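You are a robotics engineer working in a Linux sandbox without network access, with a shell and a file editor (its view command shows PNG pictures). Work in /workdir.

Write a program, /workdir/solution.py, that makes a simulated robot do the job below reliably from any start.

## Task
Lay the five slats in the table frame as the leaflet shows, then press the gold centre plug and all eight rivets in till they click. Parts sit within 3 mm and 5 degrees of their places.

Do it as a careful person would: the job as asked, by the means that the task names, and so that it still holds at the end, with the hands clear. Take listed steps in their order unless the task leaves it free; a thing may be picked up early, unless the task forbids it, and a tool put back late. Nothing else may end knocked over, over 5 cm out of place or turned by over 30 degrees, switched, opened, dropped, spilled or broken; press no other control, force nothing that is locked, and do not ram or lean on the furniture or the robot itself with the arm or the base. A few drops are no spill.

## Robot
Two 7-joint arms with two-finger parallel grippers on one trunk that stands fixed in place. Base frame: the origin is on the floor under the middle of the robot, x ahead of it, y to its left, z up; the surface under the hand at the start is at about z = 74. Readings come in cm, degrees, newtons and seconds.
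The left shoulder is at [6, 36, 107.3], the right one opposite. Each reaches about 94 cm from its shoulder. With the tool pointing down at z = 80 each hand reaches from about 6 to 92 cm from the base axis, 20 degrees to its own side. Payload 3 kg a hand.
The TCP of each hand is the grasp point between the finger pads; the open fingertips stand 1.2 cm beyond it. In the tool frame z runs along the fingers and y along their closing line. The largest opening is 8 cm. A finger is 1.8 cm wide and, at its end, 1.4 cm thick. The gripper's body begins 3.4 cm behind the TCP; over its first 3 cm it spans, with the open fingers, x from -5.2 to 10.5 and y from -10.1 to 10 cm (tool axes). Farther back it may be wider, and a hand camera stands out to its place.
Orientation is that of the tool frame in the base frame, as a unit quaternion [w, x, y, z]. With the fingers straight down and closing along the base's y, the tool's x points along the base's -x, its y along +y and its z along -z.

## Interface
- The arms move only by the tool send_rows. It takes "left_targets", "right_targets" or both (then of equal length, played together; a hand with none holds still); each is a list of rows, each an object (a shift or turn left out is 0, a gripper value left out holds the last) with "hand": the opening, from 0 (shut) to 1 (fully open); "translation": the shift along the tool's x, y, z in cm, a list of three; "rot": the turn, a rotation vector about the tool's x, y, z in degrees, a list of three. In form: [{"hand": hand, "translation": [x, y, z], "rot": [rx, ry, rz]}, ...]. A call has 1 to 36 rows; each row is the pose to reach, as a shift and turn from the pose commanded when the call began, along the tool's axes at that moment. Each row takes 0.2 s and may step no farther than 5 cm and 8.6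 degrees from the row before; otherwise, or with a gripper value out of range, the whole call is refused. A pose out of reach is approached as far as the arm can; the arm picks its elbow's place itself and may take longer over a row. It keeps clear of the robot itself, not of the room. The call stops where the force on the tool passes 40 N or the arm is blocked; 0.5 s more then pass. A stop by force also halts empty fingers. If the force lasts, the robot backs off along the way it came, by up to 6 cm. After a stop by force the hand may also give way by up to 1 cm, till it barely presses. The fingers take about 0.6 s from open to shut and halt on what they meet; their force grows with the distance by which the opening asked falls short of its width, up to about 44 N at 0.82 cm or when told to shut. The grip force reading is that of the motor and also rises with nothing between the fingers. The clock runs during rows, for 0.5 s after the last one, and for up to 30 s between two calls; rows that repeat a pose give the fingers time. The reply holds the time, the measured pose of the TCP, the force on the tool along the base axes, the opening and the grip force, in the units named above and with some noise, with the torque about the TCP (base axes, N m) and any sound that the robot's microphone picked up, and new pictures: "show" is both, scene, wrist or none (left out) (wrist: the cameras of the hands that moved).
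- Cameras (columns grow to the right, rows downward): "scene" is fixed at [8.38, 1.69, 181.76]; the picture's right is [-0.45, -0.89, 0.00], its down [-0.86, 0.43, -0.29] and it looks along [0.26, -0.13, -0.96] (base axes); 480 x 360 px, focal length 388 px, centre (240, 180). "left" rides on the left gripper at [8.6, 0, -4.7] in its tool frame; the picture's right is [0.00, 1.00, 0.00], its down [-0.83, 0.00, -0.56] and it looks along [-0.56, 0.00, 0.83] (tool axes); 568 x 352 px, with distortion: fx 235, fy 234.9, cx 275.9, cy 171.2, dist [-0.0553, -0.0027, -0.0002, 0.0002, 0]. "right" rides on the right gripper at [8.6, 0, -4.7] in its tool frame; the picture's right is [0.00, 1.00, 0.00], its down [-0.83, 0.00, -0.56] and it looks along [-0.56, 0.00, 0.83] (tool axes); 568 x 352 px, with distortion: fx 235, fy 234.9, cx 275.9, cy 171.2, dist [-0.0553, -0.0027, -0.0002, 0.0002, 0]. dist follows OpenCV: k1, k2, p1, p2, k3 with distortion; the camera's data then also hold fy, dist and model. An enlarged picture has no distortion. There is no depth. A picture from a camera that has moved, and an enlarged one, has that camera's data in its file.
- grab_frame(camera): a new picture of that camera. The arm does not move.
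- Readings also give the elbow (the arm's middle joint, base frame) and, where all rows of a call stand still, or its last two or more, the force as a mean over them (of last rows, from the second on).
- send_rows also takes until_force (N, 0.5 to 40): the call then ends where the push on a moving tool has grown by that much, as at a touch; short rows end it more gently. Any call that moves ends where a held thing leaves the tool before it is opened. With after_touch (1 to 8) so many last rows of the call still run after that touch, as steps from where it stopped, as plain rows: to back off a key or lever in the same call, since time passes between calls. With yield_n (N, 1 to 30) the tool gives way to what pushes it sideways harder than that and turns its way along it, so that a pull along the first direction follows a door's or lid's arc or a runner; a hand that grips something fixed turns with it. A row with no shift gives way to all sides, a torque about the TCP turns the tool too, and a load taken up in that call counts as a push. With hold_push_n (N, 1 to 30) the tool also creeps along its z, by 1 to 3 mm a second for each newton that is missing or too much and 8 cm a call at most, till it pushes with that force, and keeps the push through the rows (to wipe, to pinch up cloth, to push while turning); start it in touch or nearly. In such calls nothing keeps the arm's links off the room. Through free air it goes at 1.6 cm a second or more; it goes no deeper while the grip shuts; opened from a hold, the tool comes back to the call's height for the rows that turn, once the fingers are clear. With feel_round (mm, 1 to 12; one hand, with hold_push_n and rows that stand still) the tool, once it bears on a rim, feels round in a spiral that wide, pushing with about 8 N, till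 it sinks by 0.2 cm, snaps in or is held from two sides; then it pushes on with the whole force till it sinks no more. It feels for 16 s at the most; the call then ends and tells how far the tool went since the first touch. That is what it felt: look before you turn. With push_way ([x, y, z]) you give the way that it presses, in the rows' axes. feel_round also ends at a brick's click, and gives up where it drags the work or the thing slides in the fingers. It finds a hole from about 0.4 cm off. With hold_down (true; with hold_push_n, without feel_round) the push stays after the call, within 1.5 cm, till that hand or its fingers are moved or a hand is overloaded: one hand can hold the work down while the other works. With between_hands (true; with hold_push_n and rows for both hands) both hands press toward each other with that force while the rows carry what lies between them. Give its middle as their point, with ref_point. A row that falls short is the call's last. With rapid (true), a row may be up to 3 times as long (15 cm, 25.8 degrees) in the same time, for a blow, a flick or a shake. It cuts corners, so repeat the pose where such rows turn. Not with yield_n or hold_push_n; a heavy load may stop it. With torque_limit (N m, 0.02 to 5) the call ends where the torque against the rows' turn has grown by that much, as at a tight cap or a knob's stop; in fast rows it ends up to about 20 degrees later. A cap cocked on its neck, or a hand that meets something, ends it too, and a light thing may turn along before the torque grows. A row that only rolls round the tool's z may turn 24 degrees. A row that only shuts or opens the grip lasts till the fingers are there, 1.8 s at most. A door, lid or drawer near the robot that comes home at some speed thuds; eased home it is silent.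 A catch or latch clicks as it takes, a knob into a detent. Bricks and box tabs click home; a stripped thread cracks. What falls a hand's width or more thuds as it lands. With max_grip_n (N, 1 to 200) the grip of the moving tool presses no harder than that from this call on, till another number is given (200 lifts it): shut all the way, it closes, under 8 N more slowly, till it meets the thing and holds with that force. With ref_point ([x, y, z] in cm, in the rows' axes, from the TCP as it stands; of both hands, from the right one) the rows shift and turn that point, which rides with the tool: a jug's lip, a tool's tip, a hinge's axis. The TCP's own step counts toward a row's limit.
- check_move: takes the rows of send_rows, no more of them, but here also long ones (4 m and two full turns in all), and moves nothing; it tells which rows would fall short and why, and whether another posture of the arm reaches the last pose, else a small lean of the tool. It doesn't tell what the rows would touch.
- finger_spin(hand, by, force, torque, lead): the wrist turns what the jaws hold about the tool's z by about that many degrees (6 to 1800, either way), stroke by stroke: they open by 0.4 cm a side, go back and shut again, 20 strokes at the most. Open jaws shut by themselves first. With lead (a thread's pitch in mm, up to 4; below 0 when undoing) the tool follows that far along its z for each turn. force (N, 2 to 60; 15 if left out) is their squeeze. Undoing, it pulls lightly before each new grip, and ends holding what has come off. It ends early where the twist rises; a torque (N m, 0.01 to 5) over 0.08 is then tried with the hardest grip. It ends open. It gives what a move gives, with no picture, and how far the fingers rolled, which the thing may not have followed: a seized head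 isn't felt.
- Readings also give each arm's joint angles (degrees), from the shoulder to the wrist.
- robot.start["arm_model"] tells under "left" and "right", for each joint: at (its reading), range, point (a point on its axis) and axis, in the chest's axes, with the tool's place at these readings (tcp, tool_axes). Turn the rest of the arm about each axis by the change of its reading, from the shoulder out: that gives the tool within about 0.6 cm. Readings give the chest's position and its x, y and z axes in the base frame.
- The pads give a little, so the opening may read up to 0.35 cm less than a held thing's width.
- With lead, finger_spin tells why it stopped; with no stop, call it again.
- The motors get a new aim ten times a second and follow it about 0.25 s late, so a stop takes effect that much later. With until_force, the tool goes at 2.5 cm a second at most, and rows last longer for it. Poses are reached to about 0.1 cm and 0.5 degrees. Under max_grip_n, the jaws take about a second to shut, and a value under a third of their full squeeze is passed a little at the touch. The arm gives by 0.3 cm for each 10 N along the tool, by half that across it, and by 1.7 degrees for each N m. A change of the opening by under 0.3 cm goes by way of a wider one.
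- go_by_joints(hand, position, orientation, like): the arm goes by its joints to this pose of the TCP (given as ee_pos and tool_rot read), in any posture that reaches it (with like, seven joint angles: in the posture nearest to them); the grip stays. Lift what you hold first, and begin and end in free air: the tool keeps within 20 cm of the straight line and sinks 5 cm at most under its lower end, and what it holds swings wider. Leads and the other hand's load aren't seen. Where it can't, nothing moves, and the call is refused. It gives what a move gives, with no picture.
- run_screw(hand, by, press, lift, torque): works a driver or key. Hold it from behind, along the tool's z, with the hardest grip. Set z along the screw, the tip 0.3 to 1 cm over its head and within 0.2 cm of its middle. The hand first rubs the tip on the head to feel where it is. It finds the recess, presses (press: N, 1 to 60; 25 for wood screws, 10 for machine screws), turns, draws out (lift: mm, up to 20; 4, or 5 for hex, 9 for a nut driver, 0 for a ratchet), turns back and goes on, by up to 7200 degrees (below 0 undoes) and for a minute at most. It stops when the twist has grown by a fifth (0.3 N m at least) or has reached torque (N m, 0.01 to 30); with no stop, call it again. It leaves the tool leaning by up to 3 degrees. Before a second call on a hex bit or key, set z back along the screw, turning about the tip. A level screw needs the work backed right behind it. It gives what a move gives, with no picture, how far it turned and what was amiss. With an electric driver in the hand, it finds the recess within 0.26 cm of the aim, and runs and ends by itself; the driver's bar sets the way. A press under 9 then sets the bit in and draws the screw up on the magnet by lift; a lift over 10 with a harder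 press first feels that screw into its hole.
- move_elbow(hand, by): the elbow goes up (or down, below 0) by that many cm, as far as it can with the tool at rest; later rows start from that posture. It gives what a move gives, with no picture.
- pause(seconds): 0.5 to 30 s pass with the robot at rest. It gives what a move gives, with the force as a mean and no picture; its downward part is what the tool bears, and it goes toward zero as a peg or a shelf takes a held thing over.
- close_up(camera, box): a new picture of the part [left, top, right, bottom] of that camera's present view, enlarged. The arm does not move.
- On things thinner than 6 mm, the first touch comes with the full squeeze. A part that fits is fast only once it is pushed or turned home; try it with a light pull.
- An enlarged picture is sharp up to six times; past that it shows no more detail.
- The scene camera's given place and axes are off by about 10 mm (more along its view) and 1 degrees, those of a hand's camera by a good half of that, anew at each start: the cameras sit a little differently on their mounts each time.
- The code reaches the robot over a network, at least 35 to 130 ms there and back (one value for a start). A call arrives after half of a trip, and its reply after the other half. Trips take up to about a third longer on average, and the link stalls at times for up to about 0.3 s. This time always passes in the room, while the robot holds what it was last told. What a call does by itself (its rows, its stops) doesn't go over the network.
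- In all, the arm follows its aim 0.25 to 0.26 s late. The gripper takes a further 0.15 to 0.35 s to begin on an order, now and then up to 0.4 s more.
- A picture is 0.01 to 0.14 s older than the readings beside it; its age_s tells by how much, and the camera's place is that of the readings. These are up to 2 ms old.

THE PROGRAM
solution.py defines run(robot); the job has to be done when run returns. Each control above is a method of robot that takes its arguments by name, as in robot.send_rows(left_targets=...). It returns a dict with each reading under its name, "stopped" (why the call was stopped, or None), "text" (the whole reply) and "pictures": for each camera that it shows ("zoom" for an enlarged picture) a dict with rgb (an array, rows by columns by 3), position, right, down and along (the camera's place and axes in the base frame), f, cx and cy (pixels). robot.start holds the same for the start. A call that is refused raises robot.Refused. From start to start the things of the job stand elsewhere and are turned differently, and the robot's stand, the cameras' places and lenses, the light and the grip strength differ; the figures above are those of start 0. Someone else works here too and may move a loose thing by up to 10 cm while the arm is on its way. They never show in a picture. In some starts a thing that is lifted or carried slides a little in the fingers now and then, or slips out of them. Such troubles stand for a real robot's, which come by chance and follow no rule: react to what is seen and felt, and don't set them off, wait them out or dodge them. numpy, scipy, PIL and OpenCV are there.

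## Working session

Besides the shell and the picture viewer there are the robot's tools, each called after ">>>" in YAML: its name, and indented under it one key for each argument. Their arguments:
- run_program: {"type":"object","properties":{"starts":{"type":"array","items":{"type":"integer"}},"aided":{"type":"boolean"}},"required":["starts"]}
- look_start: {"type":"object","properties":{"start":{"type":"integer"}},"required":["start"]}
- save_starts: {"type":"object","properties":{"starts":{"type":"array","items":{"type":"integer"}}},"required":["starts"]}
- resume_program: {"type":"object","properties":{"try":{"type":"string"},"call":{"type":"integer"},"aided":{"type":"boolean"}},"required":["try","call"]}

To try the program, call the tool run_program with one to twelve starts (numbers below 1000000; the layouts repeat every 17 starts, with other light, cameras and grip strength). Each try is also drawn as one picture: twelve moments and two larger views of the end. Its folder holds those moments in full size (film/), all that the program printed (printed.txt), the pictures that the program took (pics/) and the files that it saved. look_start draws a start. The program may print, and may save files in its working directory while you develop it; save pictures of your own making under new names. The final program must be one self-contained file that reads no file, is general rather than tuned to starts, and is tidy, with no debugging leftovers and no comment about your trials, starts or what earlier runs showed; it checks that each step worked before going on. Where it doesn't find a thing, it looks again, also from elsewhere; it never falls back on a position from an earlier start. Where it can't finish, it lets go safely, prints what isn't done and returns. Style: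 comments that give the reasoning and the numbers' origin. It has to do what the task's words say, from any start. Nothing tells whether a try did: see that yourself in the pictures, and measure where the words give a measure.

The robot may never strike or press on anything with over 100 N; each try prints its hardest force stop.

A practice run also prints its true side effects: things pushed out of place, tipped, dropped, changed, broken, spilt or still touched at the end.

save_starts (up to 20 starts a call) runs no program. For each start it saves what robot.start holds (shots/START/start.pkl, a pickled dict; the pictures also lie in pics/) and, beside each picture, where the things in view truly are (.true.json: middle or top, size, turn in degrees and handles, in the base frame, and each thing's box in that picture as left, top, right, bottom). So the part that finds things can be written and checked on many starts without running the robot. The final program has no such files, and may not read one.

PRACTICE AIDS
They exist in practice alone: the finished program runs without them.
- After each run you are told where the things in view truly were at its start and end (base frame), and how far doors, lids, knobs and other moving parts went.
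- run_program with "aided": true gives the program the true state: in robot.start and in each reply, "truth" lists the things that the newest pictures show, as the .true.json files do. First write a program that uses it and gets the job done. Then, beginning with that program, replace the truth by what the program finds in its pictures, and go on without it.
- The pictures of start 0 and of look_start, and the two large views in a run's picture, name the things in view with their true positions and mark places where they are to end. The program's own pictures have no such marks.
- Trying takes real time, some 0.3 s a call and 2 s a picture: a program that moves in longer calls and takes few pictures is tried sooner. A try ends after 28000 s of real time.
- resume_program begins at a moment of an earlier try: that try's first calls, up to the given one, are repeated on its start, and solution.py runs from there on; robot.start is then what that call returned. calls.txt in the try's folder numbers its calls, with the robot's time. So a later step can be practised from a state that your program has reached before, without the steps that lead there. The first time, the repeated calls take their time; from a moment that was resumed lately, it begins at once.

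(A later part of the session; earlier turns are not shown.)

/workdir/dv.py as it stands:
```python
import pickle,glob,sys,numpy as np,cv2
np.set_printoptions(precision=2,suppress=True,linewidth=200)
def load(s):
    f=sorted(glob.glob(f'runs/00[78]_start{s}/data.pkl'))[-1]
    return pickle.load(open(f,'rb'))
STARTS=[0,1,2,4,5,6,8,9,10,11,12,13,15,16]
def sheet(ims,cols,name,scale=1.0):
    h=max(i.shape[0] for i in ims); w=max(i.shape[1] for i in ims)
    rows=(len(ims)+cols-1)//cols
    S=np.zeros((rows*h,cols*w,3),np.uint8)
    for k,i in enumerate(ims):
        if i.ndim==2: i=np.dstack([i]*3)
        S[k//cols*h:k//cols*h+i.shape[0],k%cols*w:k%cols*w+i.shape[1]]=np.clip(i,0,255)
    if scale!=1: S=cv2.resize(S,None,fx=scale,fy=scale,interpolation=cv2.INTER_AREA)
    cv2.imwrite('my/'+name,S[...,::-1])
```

```bash
cd /workdir; cat > t54.py <<'E'
import glob,numpy as np
from dv import sheet
from PIL import Image
ims=[]
for s,ns in ((200,(53,56,64,66)),(207,(75,78,81,83))):
    F=sorted(glob.glob(f'runs/025_start{s}/pics/*_zoom.png'),key=lambda f:int(f.split('/')[-1].split('_')[0]))
    ims+=[np.array(Image.open(F[n]).convert('RGB')) for n in ns]
sheet(ims,4,'a.png',0.7)
E
python3 t54.py
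```

```text
(no output)
```

View /workdir/my/a.png

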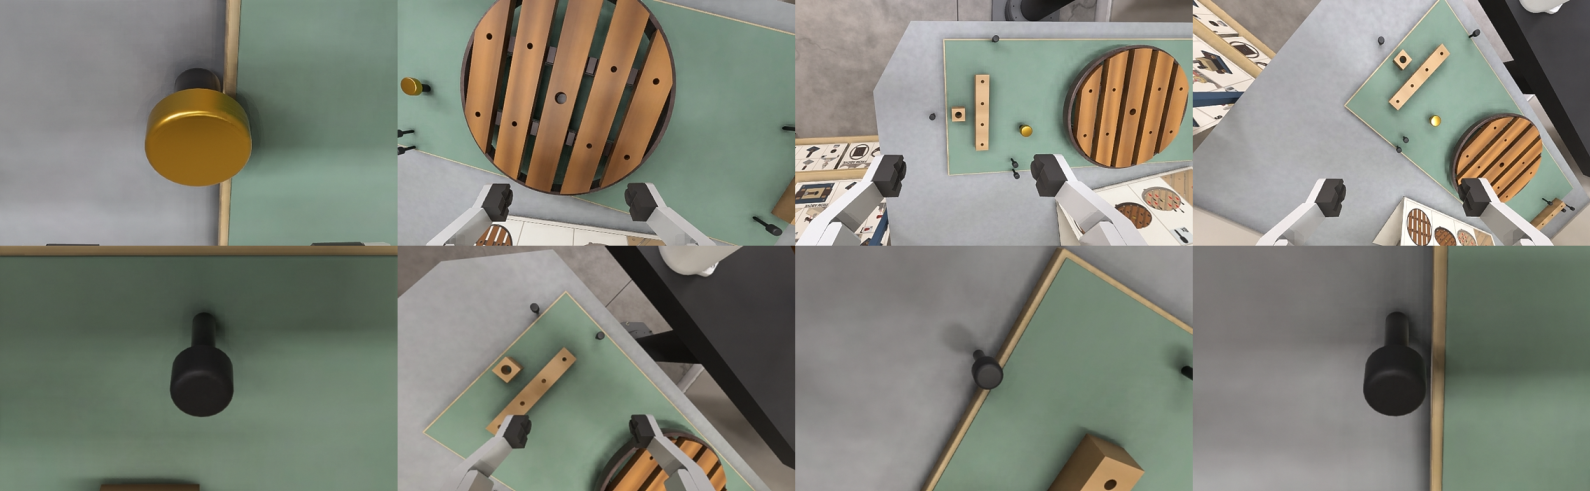

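>>> run_program:
  starts: [212,213,214,215,216]
  aided: false

```text
start 212: the program ran to its end; ended at 1304 s after 865 calls; force stops 0; side effects: none; picture: runs/026_start212/film.png
truly, at the start (base frame, cm): long teak slat middle [46.0, 17.2, 75.8], turned -90.0 degrees; middling teak slat middle [46.0, 24.2, 75.8], turned 90.0 degrees; middling teak slat middle [46.0, -23.2, 75.8], turned -90.0 degrees; short teak slat middle [46.0, 31.2, 75.8], turned 90.0 degrees; short teak slat middle [46.0, -30.2, 75.8], turned -90.0 degrees; black push rivet middle [39.3, 44.1, 75.5], turned 170.0 degrees; black push rivet middle [62.0, 37.5, 76.6], turned -18.0 degrees; black push rivet middle [56.0, 46.7, 75.5], turned -91.0 degrees; black push rivet middle [61.1, 34.3, 76.6], turned 177.0 degrees; black push rivet middle [57.6, -35.6, 76.6], turned 76.0 degrees; black push rivet middle [44.9, -46.8, 75.5], turned -154.0 degrees; black push rivet middle [62.8, -23.3, 76.6], turned 70.0 degrees; black push rivet middle [57.0, -44.9, 76.6], turned 84.0 degrees; gold centre plug middle [49.5, -45.3, 76.6], turned 170.0 degrees; side table frame middle [46.0, -3.0, 77.1], turned -90.0 degrees; table job board middle [46.0, -3.0, 75.7], turned -90.0 degrees
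truly, at the end (base frame, cm): long teak slat middle [46.0, -3.0, 79.2], turned -90.0 degrees; middling teak slat middle [46.0, 2.5, 79.2], turned 91.0 degrees; middling teak slat middle [46.0, -8.5, 79.2], turned -90.0 degrees; short teak slat middle [45.9, 8.0, 79.2], turned 90.0 degrees; short teak slat middle [46.0, -14.0, 79.2], turned -91.0 degrees; black push rivet middle [51.2, 8.0, 79.3], turned 164.0 degrees; black push rivet middle [51.2, 2.5, 79.3], turned -64.0 degrees; black push rivet middle [40.8, 8.0, 79.3], turned -166.0 degrees; black push rivet middle [40.8, 2.5, 79.3], turned 178.0 degrees; black push rivet middle [40.8, -8.5, 79.3], turned 76.0 degrees; black push rivet middle [51.2, -8.5, 79.3], turned 149.0 degrees; black push rivet middle [40.8, -14.0, 79.3], turned 69.0 degrees; black push rivet middle [51.2, -14.0, 79.3], turned 84.0 degrees; gold centre plug middle [46.0, -3.0, 79.3], turned 170.0 degrees
trying again: stopped in row 5 (right hand): the held thing left the tool; the commanded pose is now the measured one
trying again: the short slat had to be moved for a better grip
trying again: the rivet is not where it was
done: all slats laid, all pins home

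start 213: the program ran to its end; ended at 1052 s after 709 calls; force stops 0; side effects: none; picture: runs/026_start213/film.png
truly, at the start (base frame, cm): long teak slat middle [61.0, 27.2, 75.8], turned -90.0 degrees; middling teak slat middle [61.0, 34.2, 75.8], turned 90.0 degrees; middling teak slat middle [61.0, -13.2, 75.8], turned -90.0 degrees; short teak slat middle [61.0, 41.2, 75.8], turned 90.0 degrees; short teak slat middle [67.3, -21.3, 75.8], turned 101.0 degrees; black push rivet middle [46.3, 45.4, 76.6], turned -73.0 degrees; black push rivet middle [43.8, 30.4, 75.3], turned -158.0 degrees; black push rivet middle [45.4, 39.2, 76.6], turned 84.0 degrees; black push rivet middle [67.4, 53.3, 75.5], turned 67.0 degrees; black push rivet middle [64.2, -41.5, 75.5], turned 107.0 degrees; black push rivet middle [77.3, -29.1, 76.6], turned 42.0 degrees; black push rivet middle [49.9, -32.7, 76.6], turned 46.0 degrees; black push rivet middle [63.1, -29.4, 76.7], turned 111.0 degrees; gold centre plug middle [45.8, -25.8, 76.6], turned -79.0 degrees; side table frame middle [61.0, 7.0, 77.1], turned -90.0 degrees; table job board middle [61.0, 7.0, 75.7], turned -90.0 degrees
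truly, at the end (base frame, cm): long teak slat middle [60.9, 7.0, 79.2], turned -90.0 degrees; middling teak slat middle [61.0, 12.5, 79.2], turned 90.0 degrees; middling teak slat middle [61.0, 1.5, 79.2], turned -90.0 degrees; short teak slat middle [61.1, 18.0, 79.2], turned 90.0 degrees; short teak slat middle [61.0, -4.0, 79.2], turned -90.0 degrees; black push rivet middle [66.2, 12.5, 79.3], turned -73.0 degrees; black push rivet middle [66.2, 18.0, 79.3], turned -165.0 degrees; black push rivet middle [55.8, 18.0, 79.3], turned 84.0 degrees; black push rivet middle [66.2, 1.5, 79.3], turned 67.0 degrees; black push rivet middle [55.8, 1.5, 79.3], turned 107.0 degrees; black push rivet middle [55.8, -4.0, 79.3], turned 42.0 degrees; black push rivet middle [66.2, -4.0, 79.3], turned 31.0 degrees; black push rivet middle [55.8, 12.5, 79.3], turned 66.0 degrees; gold centre plug middle [61.0, 7.0, 79.3], turned -80.0 degrees
done: all slats laid, all pins home

start 214: the program ran to its end; ended at 1531 s after 959 calls; force stops 0; side effects: none; picture: runs/026_start214/film.png
truly, at the start (base frame, cm): long teak slat middle [61.0, 27.2, 75.8], turned -90.0 degrees; middling teak slat middle [73.7, 36.9, 75.8], turned 89.0 degrees; middling teak slat middle [61.0, -13.2, 75.8], turned -90.0 degrees; short teak slat middle [46.1, 52.2, 75.6], turned 180.0 degrees; short teak slat middle [61.0, -20.2, 75.8], turned -90.0 degrees; black push rivet middle [59.1, 50.9, 75.5], turned -65.0 degrees; black push rivet middle [48.8, 32.4, 76.6], turned -65.0 degrees; black push rivet middle [76.3, 51.0, 75.5], turned 128.0 degrees; black push rivet middle [60.1, 54.0, 75.5], turned -18.0 degrees; black push rivet middle [75.6, -33.1, 76.6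], turned 130.0 degrees; black push rivet middle [68.9, -34.3, 76.6], turned -138.0 degrees; black push rivet middle [61.1, -40.3, 75.5], turned -110.0 degrees; black push rivet middle [57.8, -24.9, 76.6], turned -133.0 degrees; gold centre plug middle [55.8, -37.1, 75.5], turned 134.0 degrees; side table frame middle [61.0, 7.0, 77.1], turned -90.0 degrees; table job board middle [61.0, 7.0, 75.7], turned -90.0 degrees
truly, at the end (base frame, cm): long teak slat middle [61.0, 7.0, 79.2], turned -90.0 degrees; middling teak slat middle [61.0, 12.5, 79.2], turned 90.0 degrees; middling teak slat middle [61.0, 1.5, 79.2], turned -90.0 degrees; short teak slat middle [61.0, 18.0, 79.2], turned 90.0 degrees; short teak slat middle [61.0, -4.0, 79.2], turned -90.0 degrees; black push rivet middle [55.8, 12.5, 79.3], turned -155.0 degrees; black push rivet middle [66.2, 18.0, 79.3], turned -65.0 degrees; black push rivet middle [55.8, 18.0, 79.3], turned 128.0 degrees; black push rivet middle [55.8, 1.5, 79.3], turned -18.0 degrees; black push rivet middle [66.2, -4.0, 79.3], turned 130.0 degrees; black push rivet middle [66.2, 1.5, 79.3], turned -138.0 degrees; black push rivet middle [66.2, 12.5, 79.3], turned -111.0 degrees; black push rivet middle [55.8, -4.0, 79.3], turned -70.0 degrees; gold centre plug middle [61.0, 7.0, 79.3], turned 63.0 degrees
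trying again: the plug is not where it was
trying again: the plug is not where it was
trying again: the plug is no longer square in the fingers
trying again: the rivet is not where it was
trying again: stopped in row 5 (right hand): the held thing left the tool; the commanded pose is now the measured one
trying again: the rivet had to be moved for a better grip
trying again: the rivet had to be moved for a better grip
done: all slats laid, all pins home

start 215: the program ran to its end; ended at 1051 s after 724 calls; force stops 0; side effects: none; picture: runs/026_start215/film.png
truly, at the start (base frame, cm): long teak slat middle [51.0, 17.2, 75.8], turned -90.0 degrees; middling teak slat middle [51.0, 24.2, 75.8], turned 90.0 degrees; middling teak slat middle [51.0, -23.2, 75.8], turned -90.0 degrees; short teak slat middle [44.5, 32.6, 75.8], turned 94.0 degrees; short teak slat middle [51.0, -30.2, 75.8], turned -90.0 degrees; black push rivet middle [58.6, 47.2, 75.5], turned -141.0 degrees; black push rivet middle [47.7, 43.5, 75.5], turned -155.0 degrees; black push rivet middle [58.3, 30.0, 76.6], turned -178.0 degrees; black push rivet middle [53.3, 41.1, 75.5], turned 130.0 degrees; black push rivet middle [46.5, -43.5, 76.6], turned -129.0 degrees; black push rivet middle [63.5, -40.5, 76.6], turned -149.0 degrees; black push rivet middle [59.5, -45.0, 76.6], turned 4.0 degrees; black push rivet middle [39.7, -35.5, 76.6], turned 76.0 degrees; gold centre plug middle [54.0, -50.1, 75.5], turned 43.0 degrees; side table frame middle [51.0, -3.0, 77.1], turned -90.0 degrees; table job board middle [51.0, -3.0, 75.7], turned -90.0 degrees
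truly, at the end (base frame, cm): long teak slat middle [50.9, -3.0, 79.2], turned -90.0 degrees; middling teak slat middle [51.0, 2.5, 79.2], turned 90.0 degrees; middling teak slat middle [51.0, -8.5, 79.2], turned -90.0 degrees; short teak slat middle [51.0, 8.1, 79.2], turned 90.0 degrees; short teak slat middle [51.0, -14.0, 79.2], turned -90.0 degrees; black push rivet middle [45.8, 8.0, 79.3], turned 145.0 degrees; black push rivet middle [45.8, 2.5, 79.3], turned -155.0 degrees; black push rivet middle [56.2, 8.0, 79.3], turned -175.0 degrees; black push rivet middle [45.8, -8.5, 79.3], turned 42.0 degrees; black push rivet middle [56.2, 2.5, 79.3], turned -129.0 degrees; black push rivet middle [56.2, -14.0, 79.3], turned -149.0 degrees; black push rivet middle [45.8, -14.0, 79.3], turned 4.0 degrees; black push rivet middle [56.2, -8.5, 79.3], turned 77.0 degrees; gold centre plug middle [51.0, -3.0, 79.3], turned 43.0 degrees
done: all slats laid, all pins home

start 216: the program ran to its end; ended at 1311 s after 859 calls; force stops 0; side effects: none; picture: runs/026_start216/film.png
truly, at the start (base frame, cm): long teak slat middle [56.0, 12.2, 75.8], turned -90.0 degrees; middling teak slat middle [56.0, 19.2, 75.8], turned 90.0 degrees; middling teak slat middle [56.0, -28.2, 75.8], turned -90.0 degrees; short teak slat middle [71.4, 39.1, 75.5], turned 14.0 degrees; short teak slat middle [56.0, -35.2, 75.8], turned -90.0 degrees; black push rivet middle [49.5, 38.8, 75.5], turned 4.0 degrees; black push rivet middle [42.1, 31.7, 76.6], turned -45.0 degrees; black push rivet middle [58.4, 38.3, 75.5], turned 113.0 degrees; black push rivet middle [49.2, 26.8, 76.6], turned -84.0 degrees; black push rivet middle [46.8, -46.3,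 76.6], turned -149.0 degrees; black push rivet middle [58.4, -49.6, 76.6], turned 108.0 degrees; black push rivet middle [51.4, -55.7, 75.5], turned -32.0 degrees; black push rivet middle [70.5, -41.3, 76.6], turned 84.0 degrees; gold centre plug middle [63.1, -52.0, 75.5], turned 93.0 degrees; side table frame middle [56.0, -8.0, 77.1], turned -90.0 degrees; table job board middle [56.0, -8.0, 75.7], turned -90.0 degrees
truly, at the end (base frame, cm): long teak slat middle [55.9, -8.0, 79.2], turned -90.0 degrees; middling teak slat middle [56.0, -2.5, 79.2], turned 90.0 degrees; middling teak slat middle [56.1, -13.5, 79.2], turned -90.0 degrees; short teak slat middle [56.1, 3.0, 79.2], turned 90.0 degrees; short teak slat middle [56.0, -19.0, 79.2], turned -90.0 degrees; black push rivet middle [50.8, -13.5, 79.3], turned 4.0 degrees; black push rivet middle [61.2, 3.0, 79.3], turned -54.0 degrees; black push rivet middle [50.8, 3.0, 79.3], turned 115.0 degrees; black push rivet middle [50.8, -2.5, 79.3], turned -87.0 degrees; black push rivet middle [61.2, -13.5, 79.3], turned 157.0 degrees; black push rivet middle [50.8, -19.0, 79.3], turned 122.0 degrees; black push rivet middle [61.2, -19.0, 79.3], turned -37.0 degrees; black push rivet middle [61.2, -2.5, 79.3], turned 83.0 degrees; gold centre plug middle [56.0, -8.0, 79.3], turned 93.0 degrees
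trying again: the middling slat is not where it was
trying again: the middling slat is not where it was
trying again: the middling slat had to be moved for a better grip
trying again: the middling slat had to be moved for a better grip
done: all slats laid, all pins home
```

```bash
cd /workdir && md5sum solution.py final_candidate.py && python3 -m py_compile solution.py && echo compiled && ls runs | tail -25
```

```text
40889a8ccda5084936eb95513b5cf73c  solution.py
40889a8ccda5084936eb95513b5cf73c  final_candidate.py
compiled
022_start123
022_start124
022_start126
022_start129
022_start130
022_start132
023_start0
024_start0
025_start200
025_start201
025_start202
025_start203
025_start204
025_start205
025_start206
025_start207
025_start208
025_start209
025_start210
025_start211
026_start212
026_start213
026_start214
026_start215
026_start216
```

```bash
cd /workdir/runs && for d in 025_start2* 026_start2*; do echo "== $d"; cat $d/printed.txt | cut -c1-160 | tail -12; done
```

```text
== 025_start200
trying again: the plug is no longer square in the fingers
done: all slats laid, all pins home
== 025_start201
done: all slats laid, all pins home
== 025_start202
trying again: the long slat is not where it was
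trying again: the long slat is not where it was
done: all slats laid, all pins home
== 025_start203
done: all slats laid, all pins home
== 025_start204
done: all slats laid, all pins home
== 025_start205
trying again: the long slat is not where it was
trying again: the long slat is not where it was
done: all slats laid, all pins home
== 025_start206
done: all slats laid, all pins home
== 025_start207
trying again: the middling slat is not where it was
trying again: the middling slat is not where it was
trying again: the rivet is no longer square in the fingers
done: all slats laid, all pins home
== 025_start208
done: all slats laid, all pins home
== 025_start209
done: all slats laid, all pins home
== 025_start210
trying again: the short slat had to be moved for a better grip
trying again: the plug had to be moved for a better grip
done: all slats laid, all pins home
== 025_start211
trying again: the middling slat is not where it was
trying again: the middling slat is not where it was
done: all slats laid, all pins home
== 026_start212
trying again: stopped in row 5 (right hand): the held thing left the tool; the commanded pose is now the measured one
trying again: the short slat had to be moved for a better grip
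trying again: the rivet is not where it was
done: all slats laid, all pins home
== 026_start213
done: all slats laid, all pins home
== 026_start214
trying again: the plug is not where it was
trying again: the plug is not where it was
trying again: the plug is no longer square in the fingers
trying again: the rivet is not where it was
trying again: stopped in row 5 (right hand): the held thing left the tool; the commanded pose is now the measured one
trying again: the rivet had to be moved for a better grip
trying again: the rivet had to be moved for a better grip
done: all slats laid, all pins home
== 026_start215
done: all slats laid, all pins home
== 026_start216
trying again: the middling slat is not where it was
trying again: the middling slat is not where it was
trying again: the middling slat had to be moved for a better grip
trying again: the middling slat had to be moved for a better grip
done: all slats laid, all pins home
```

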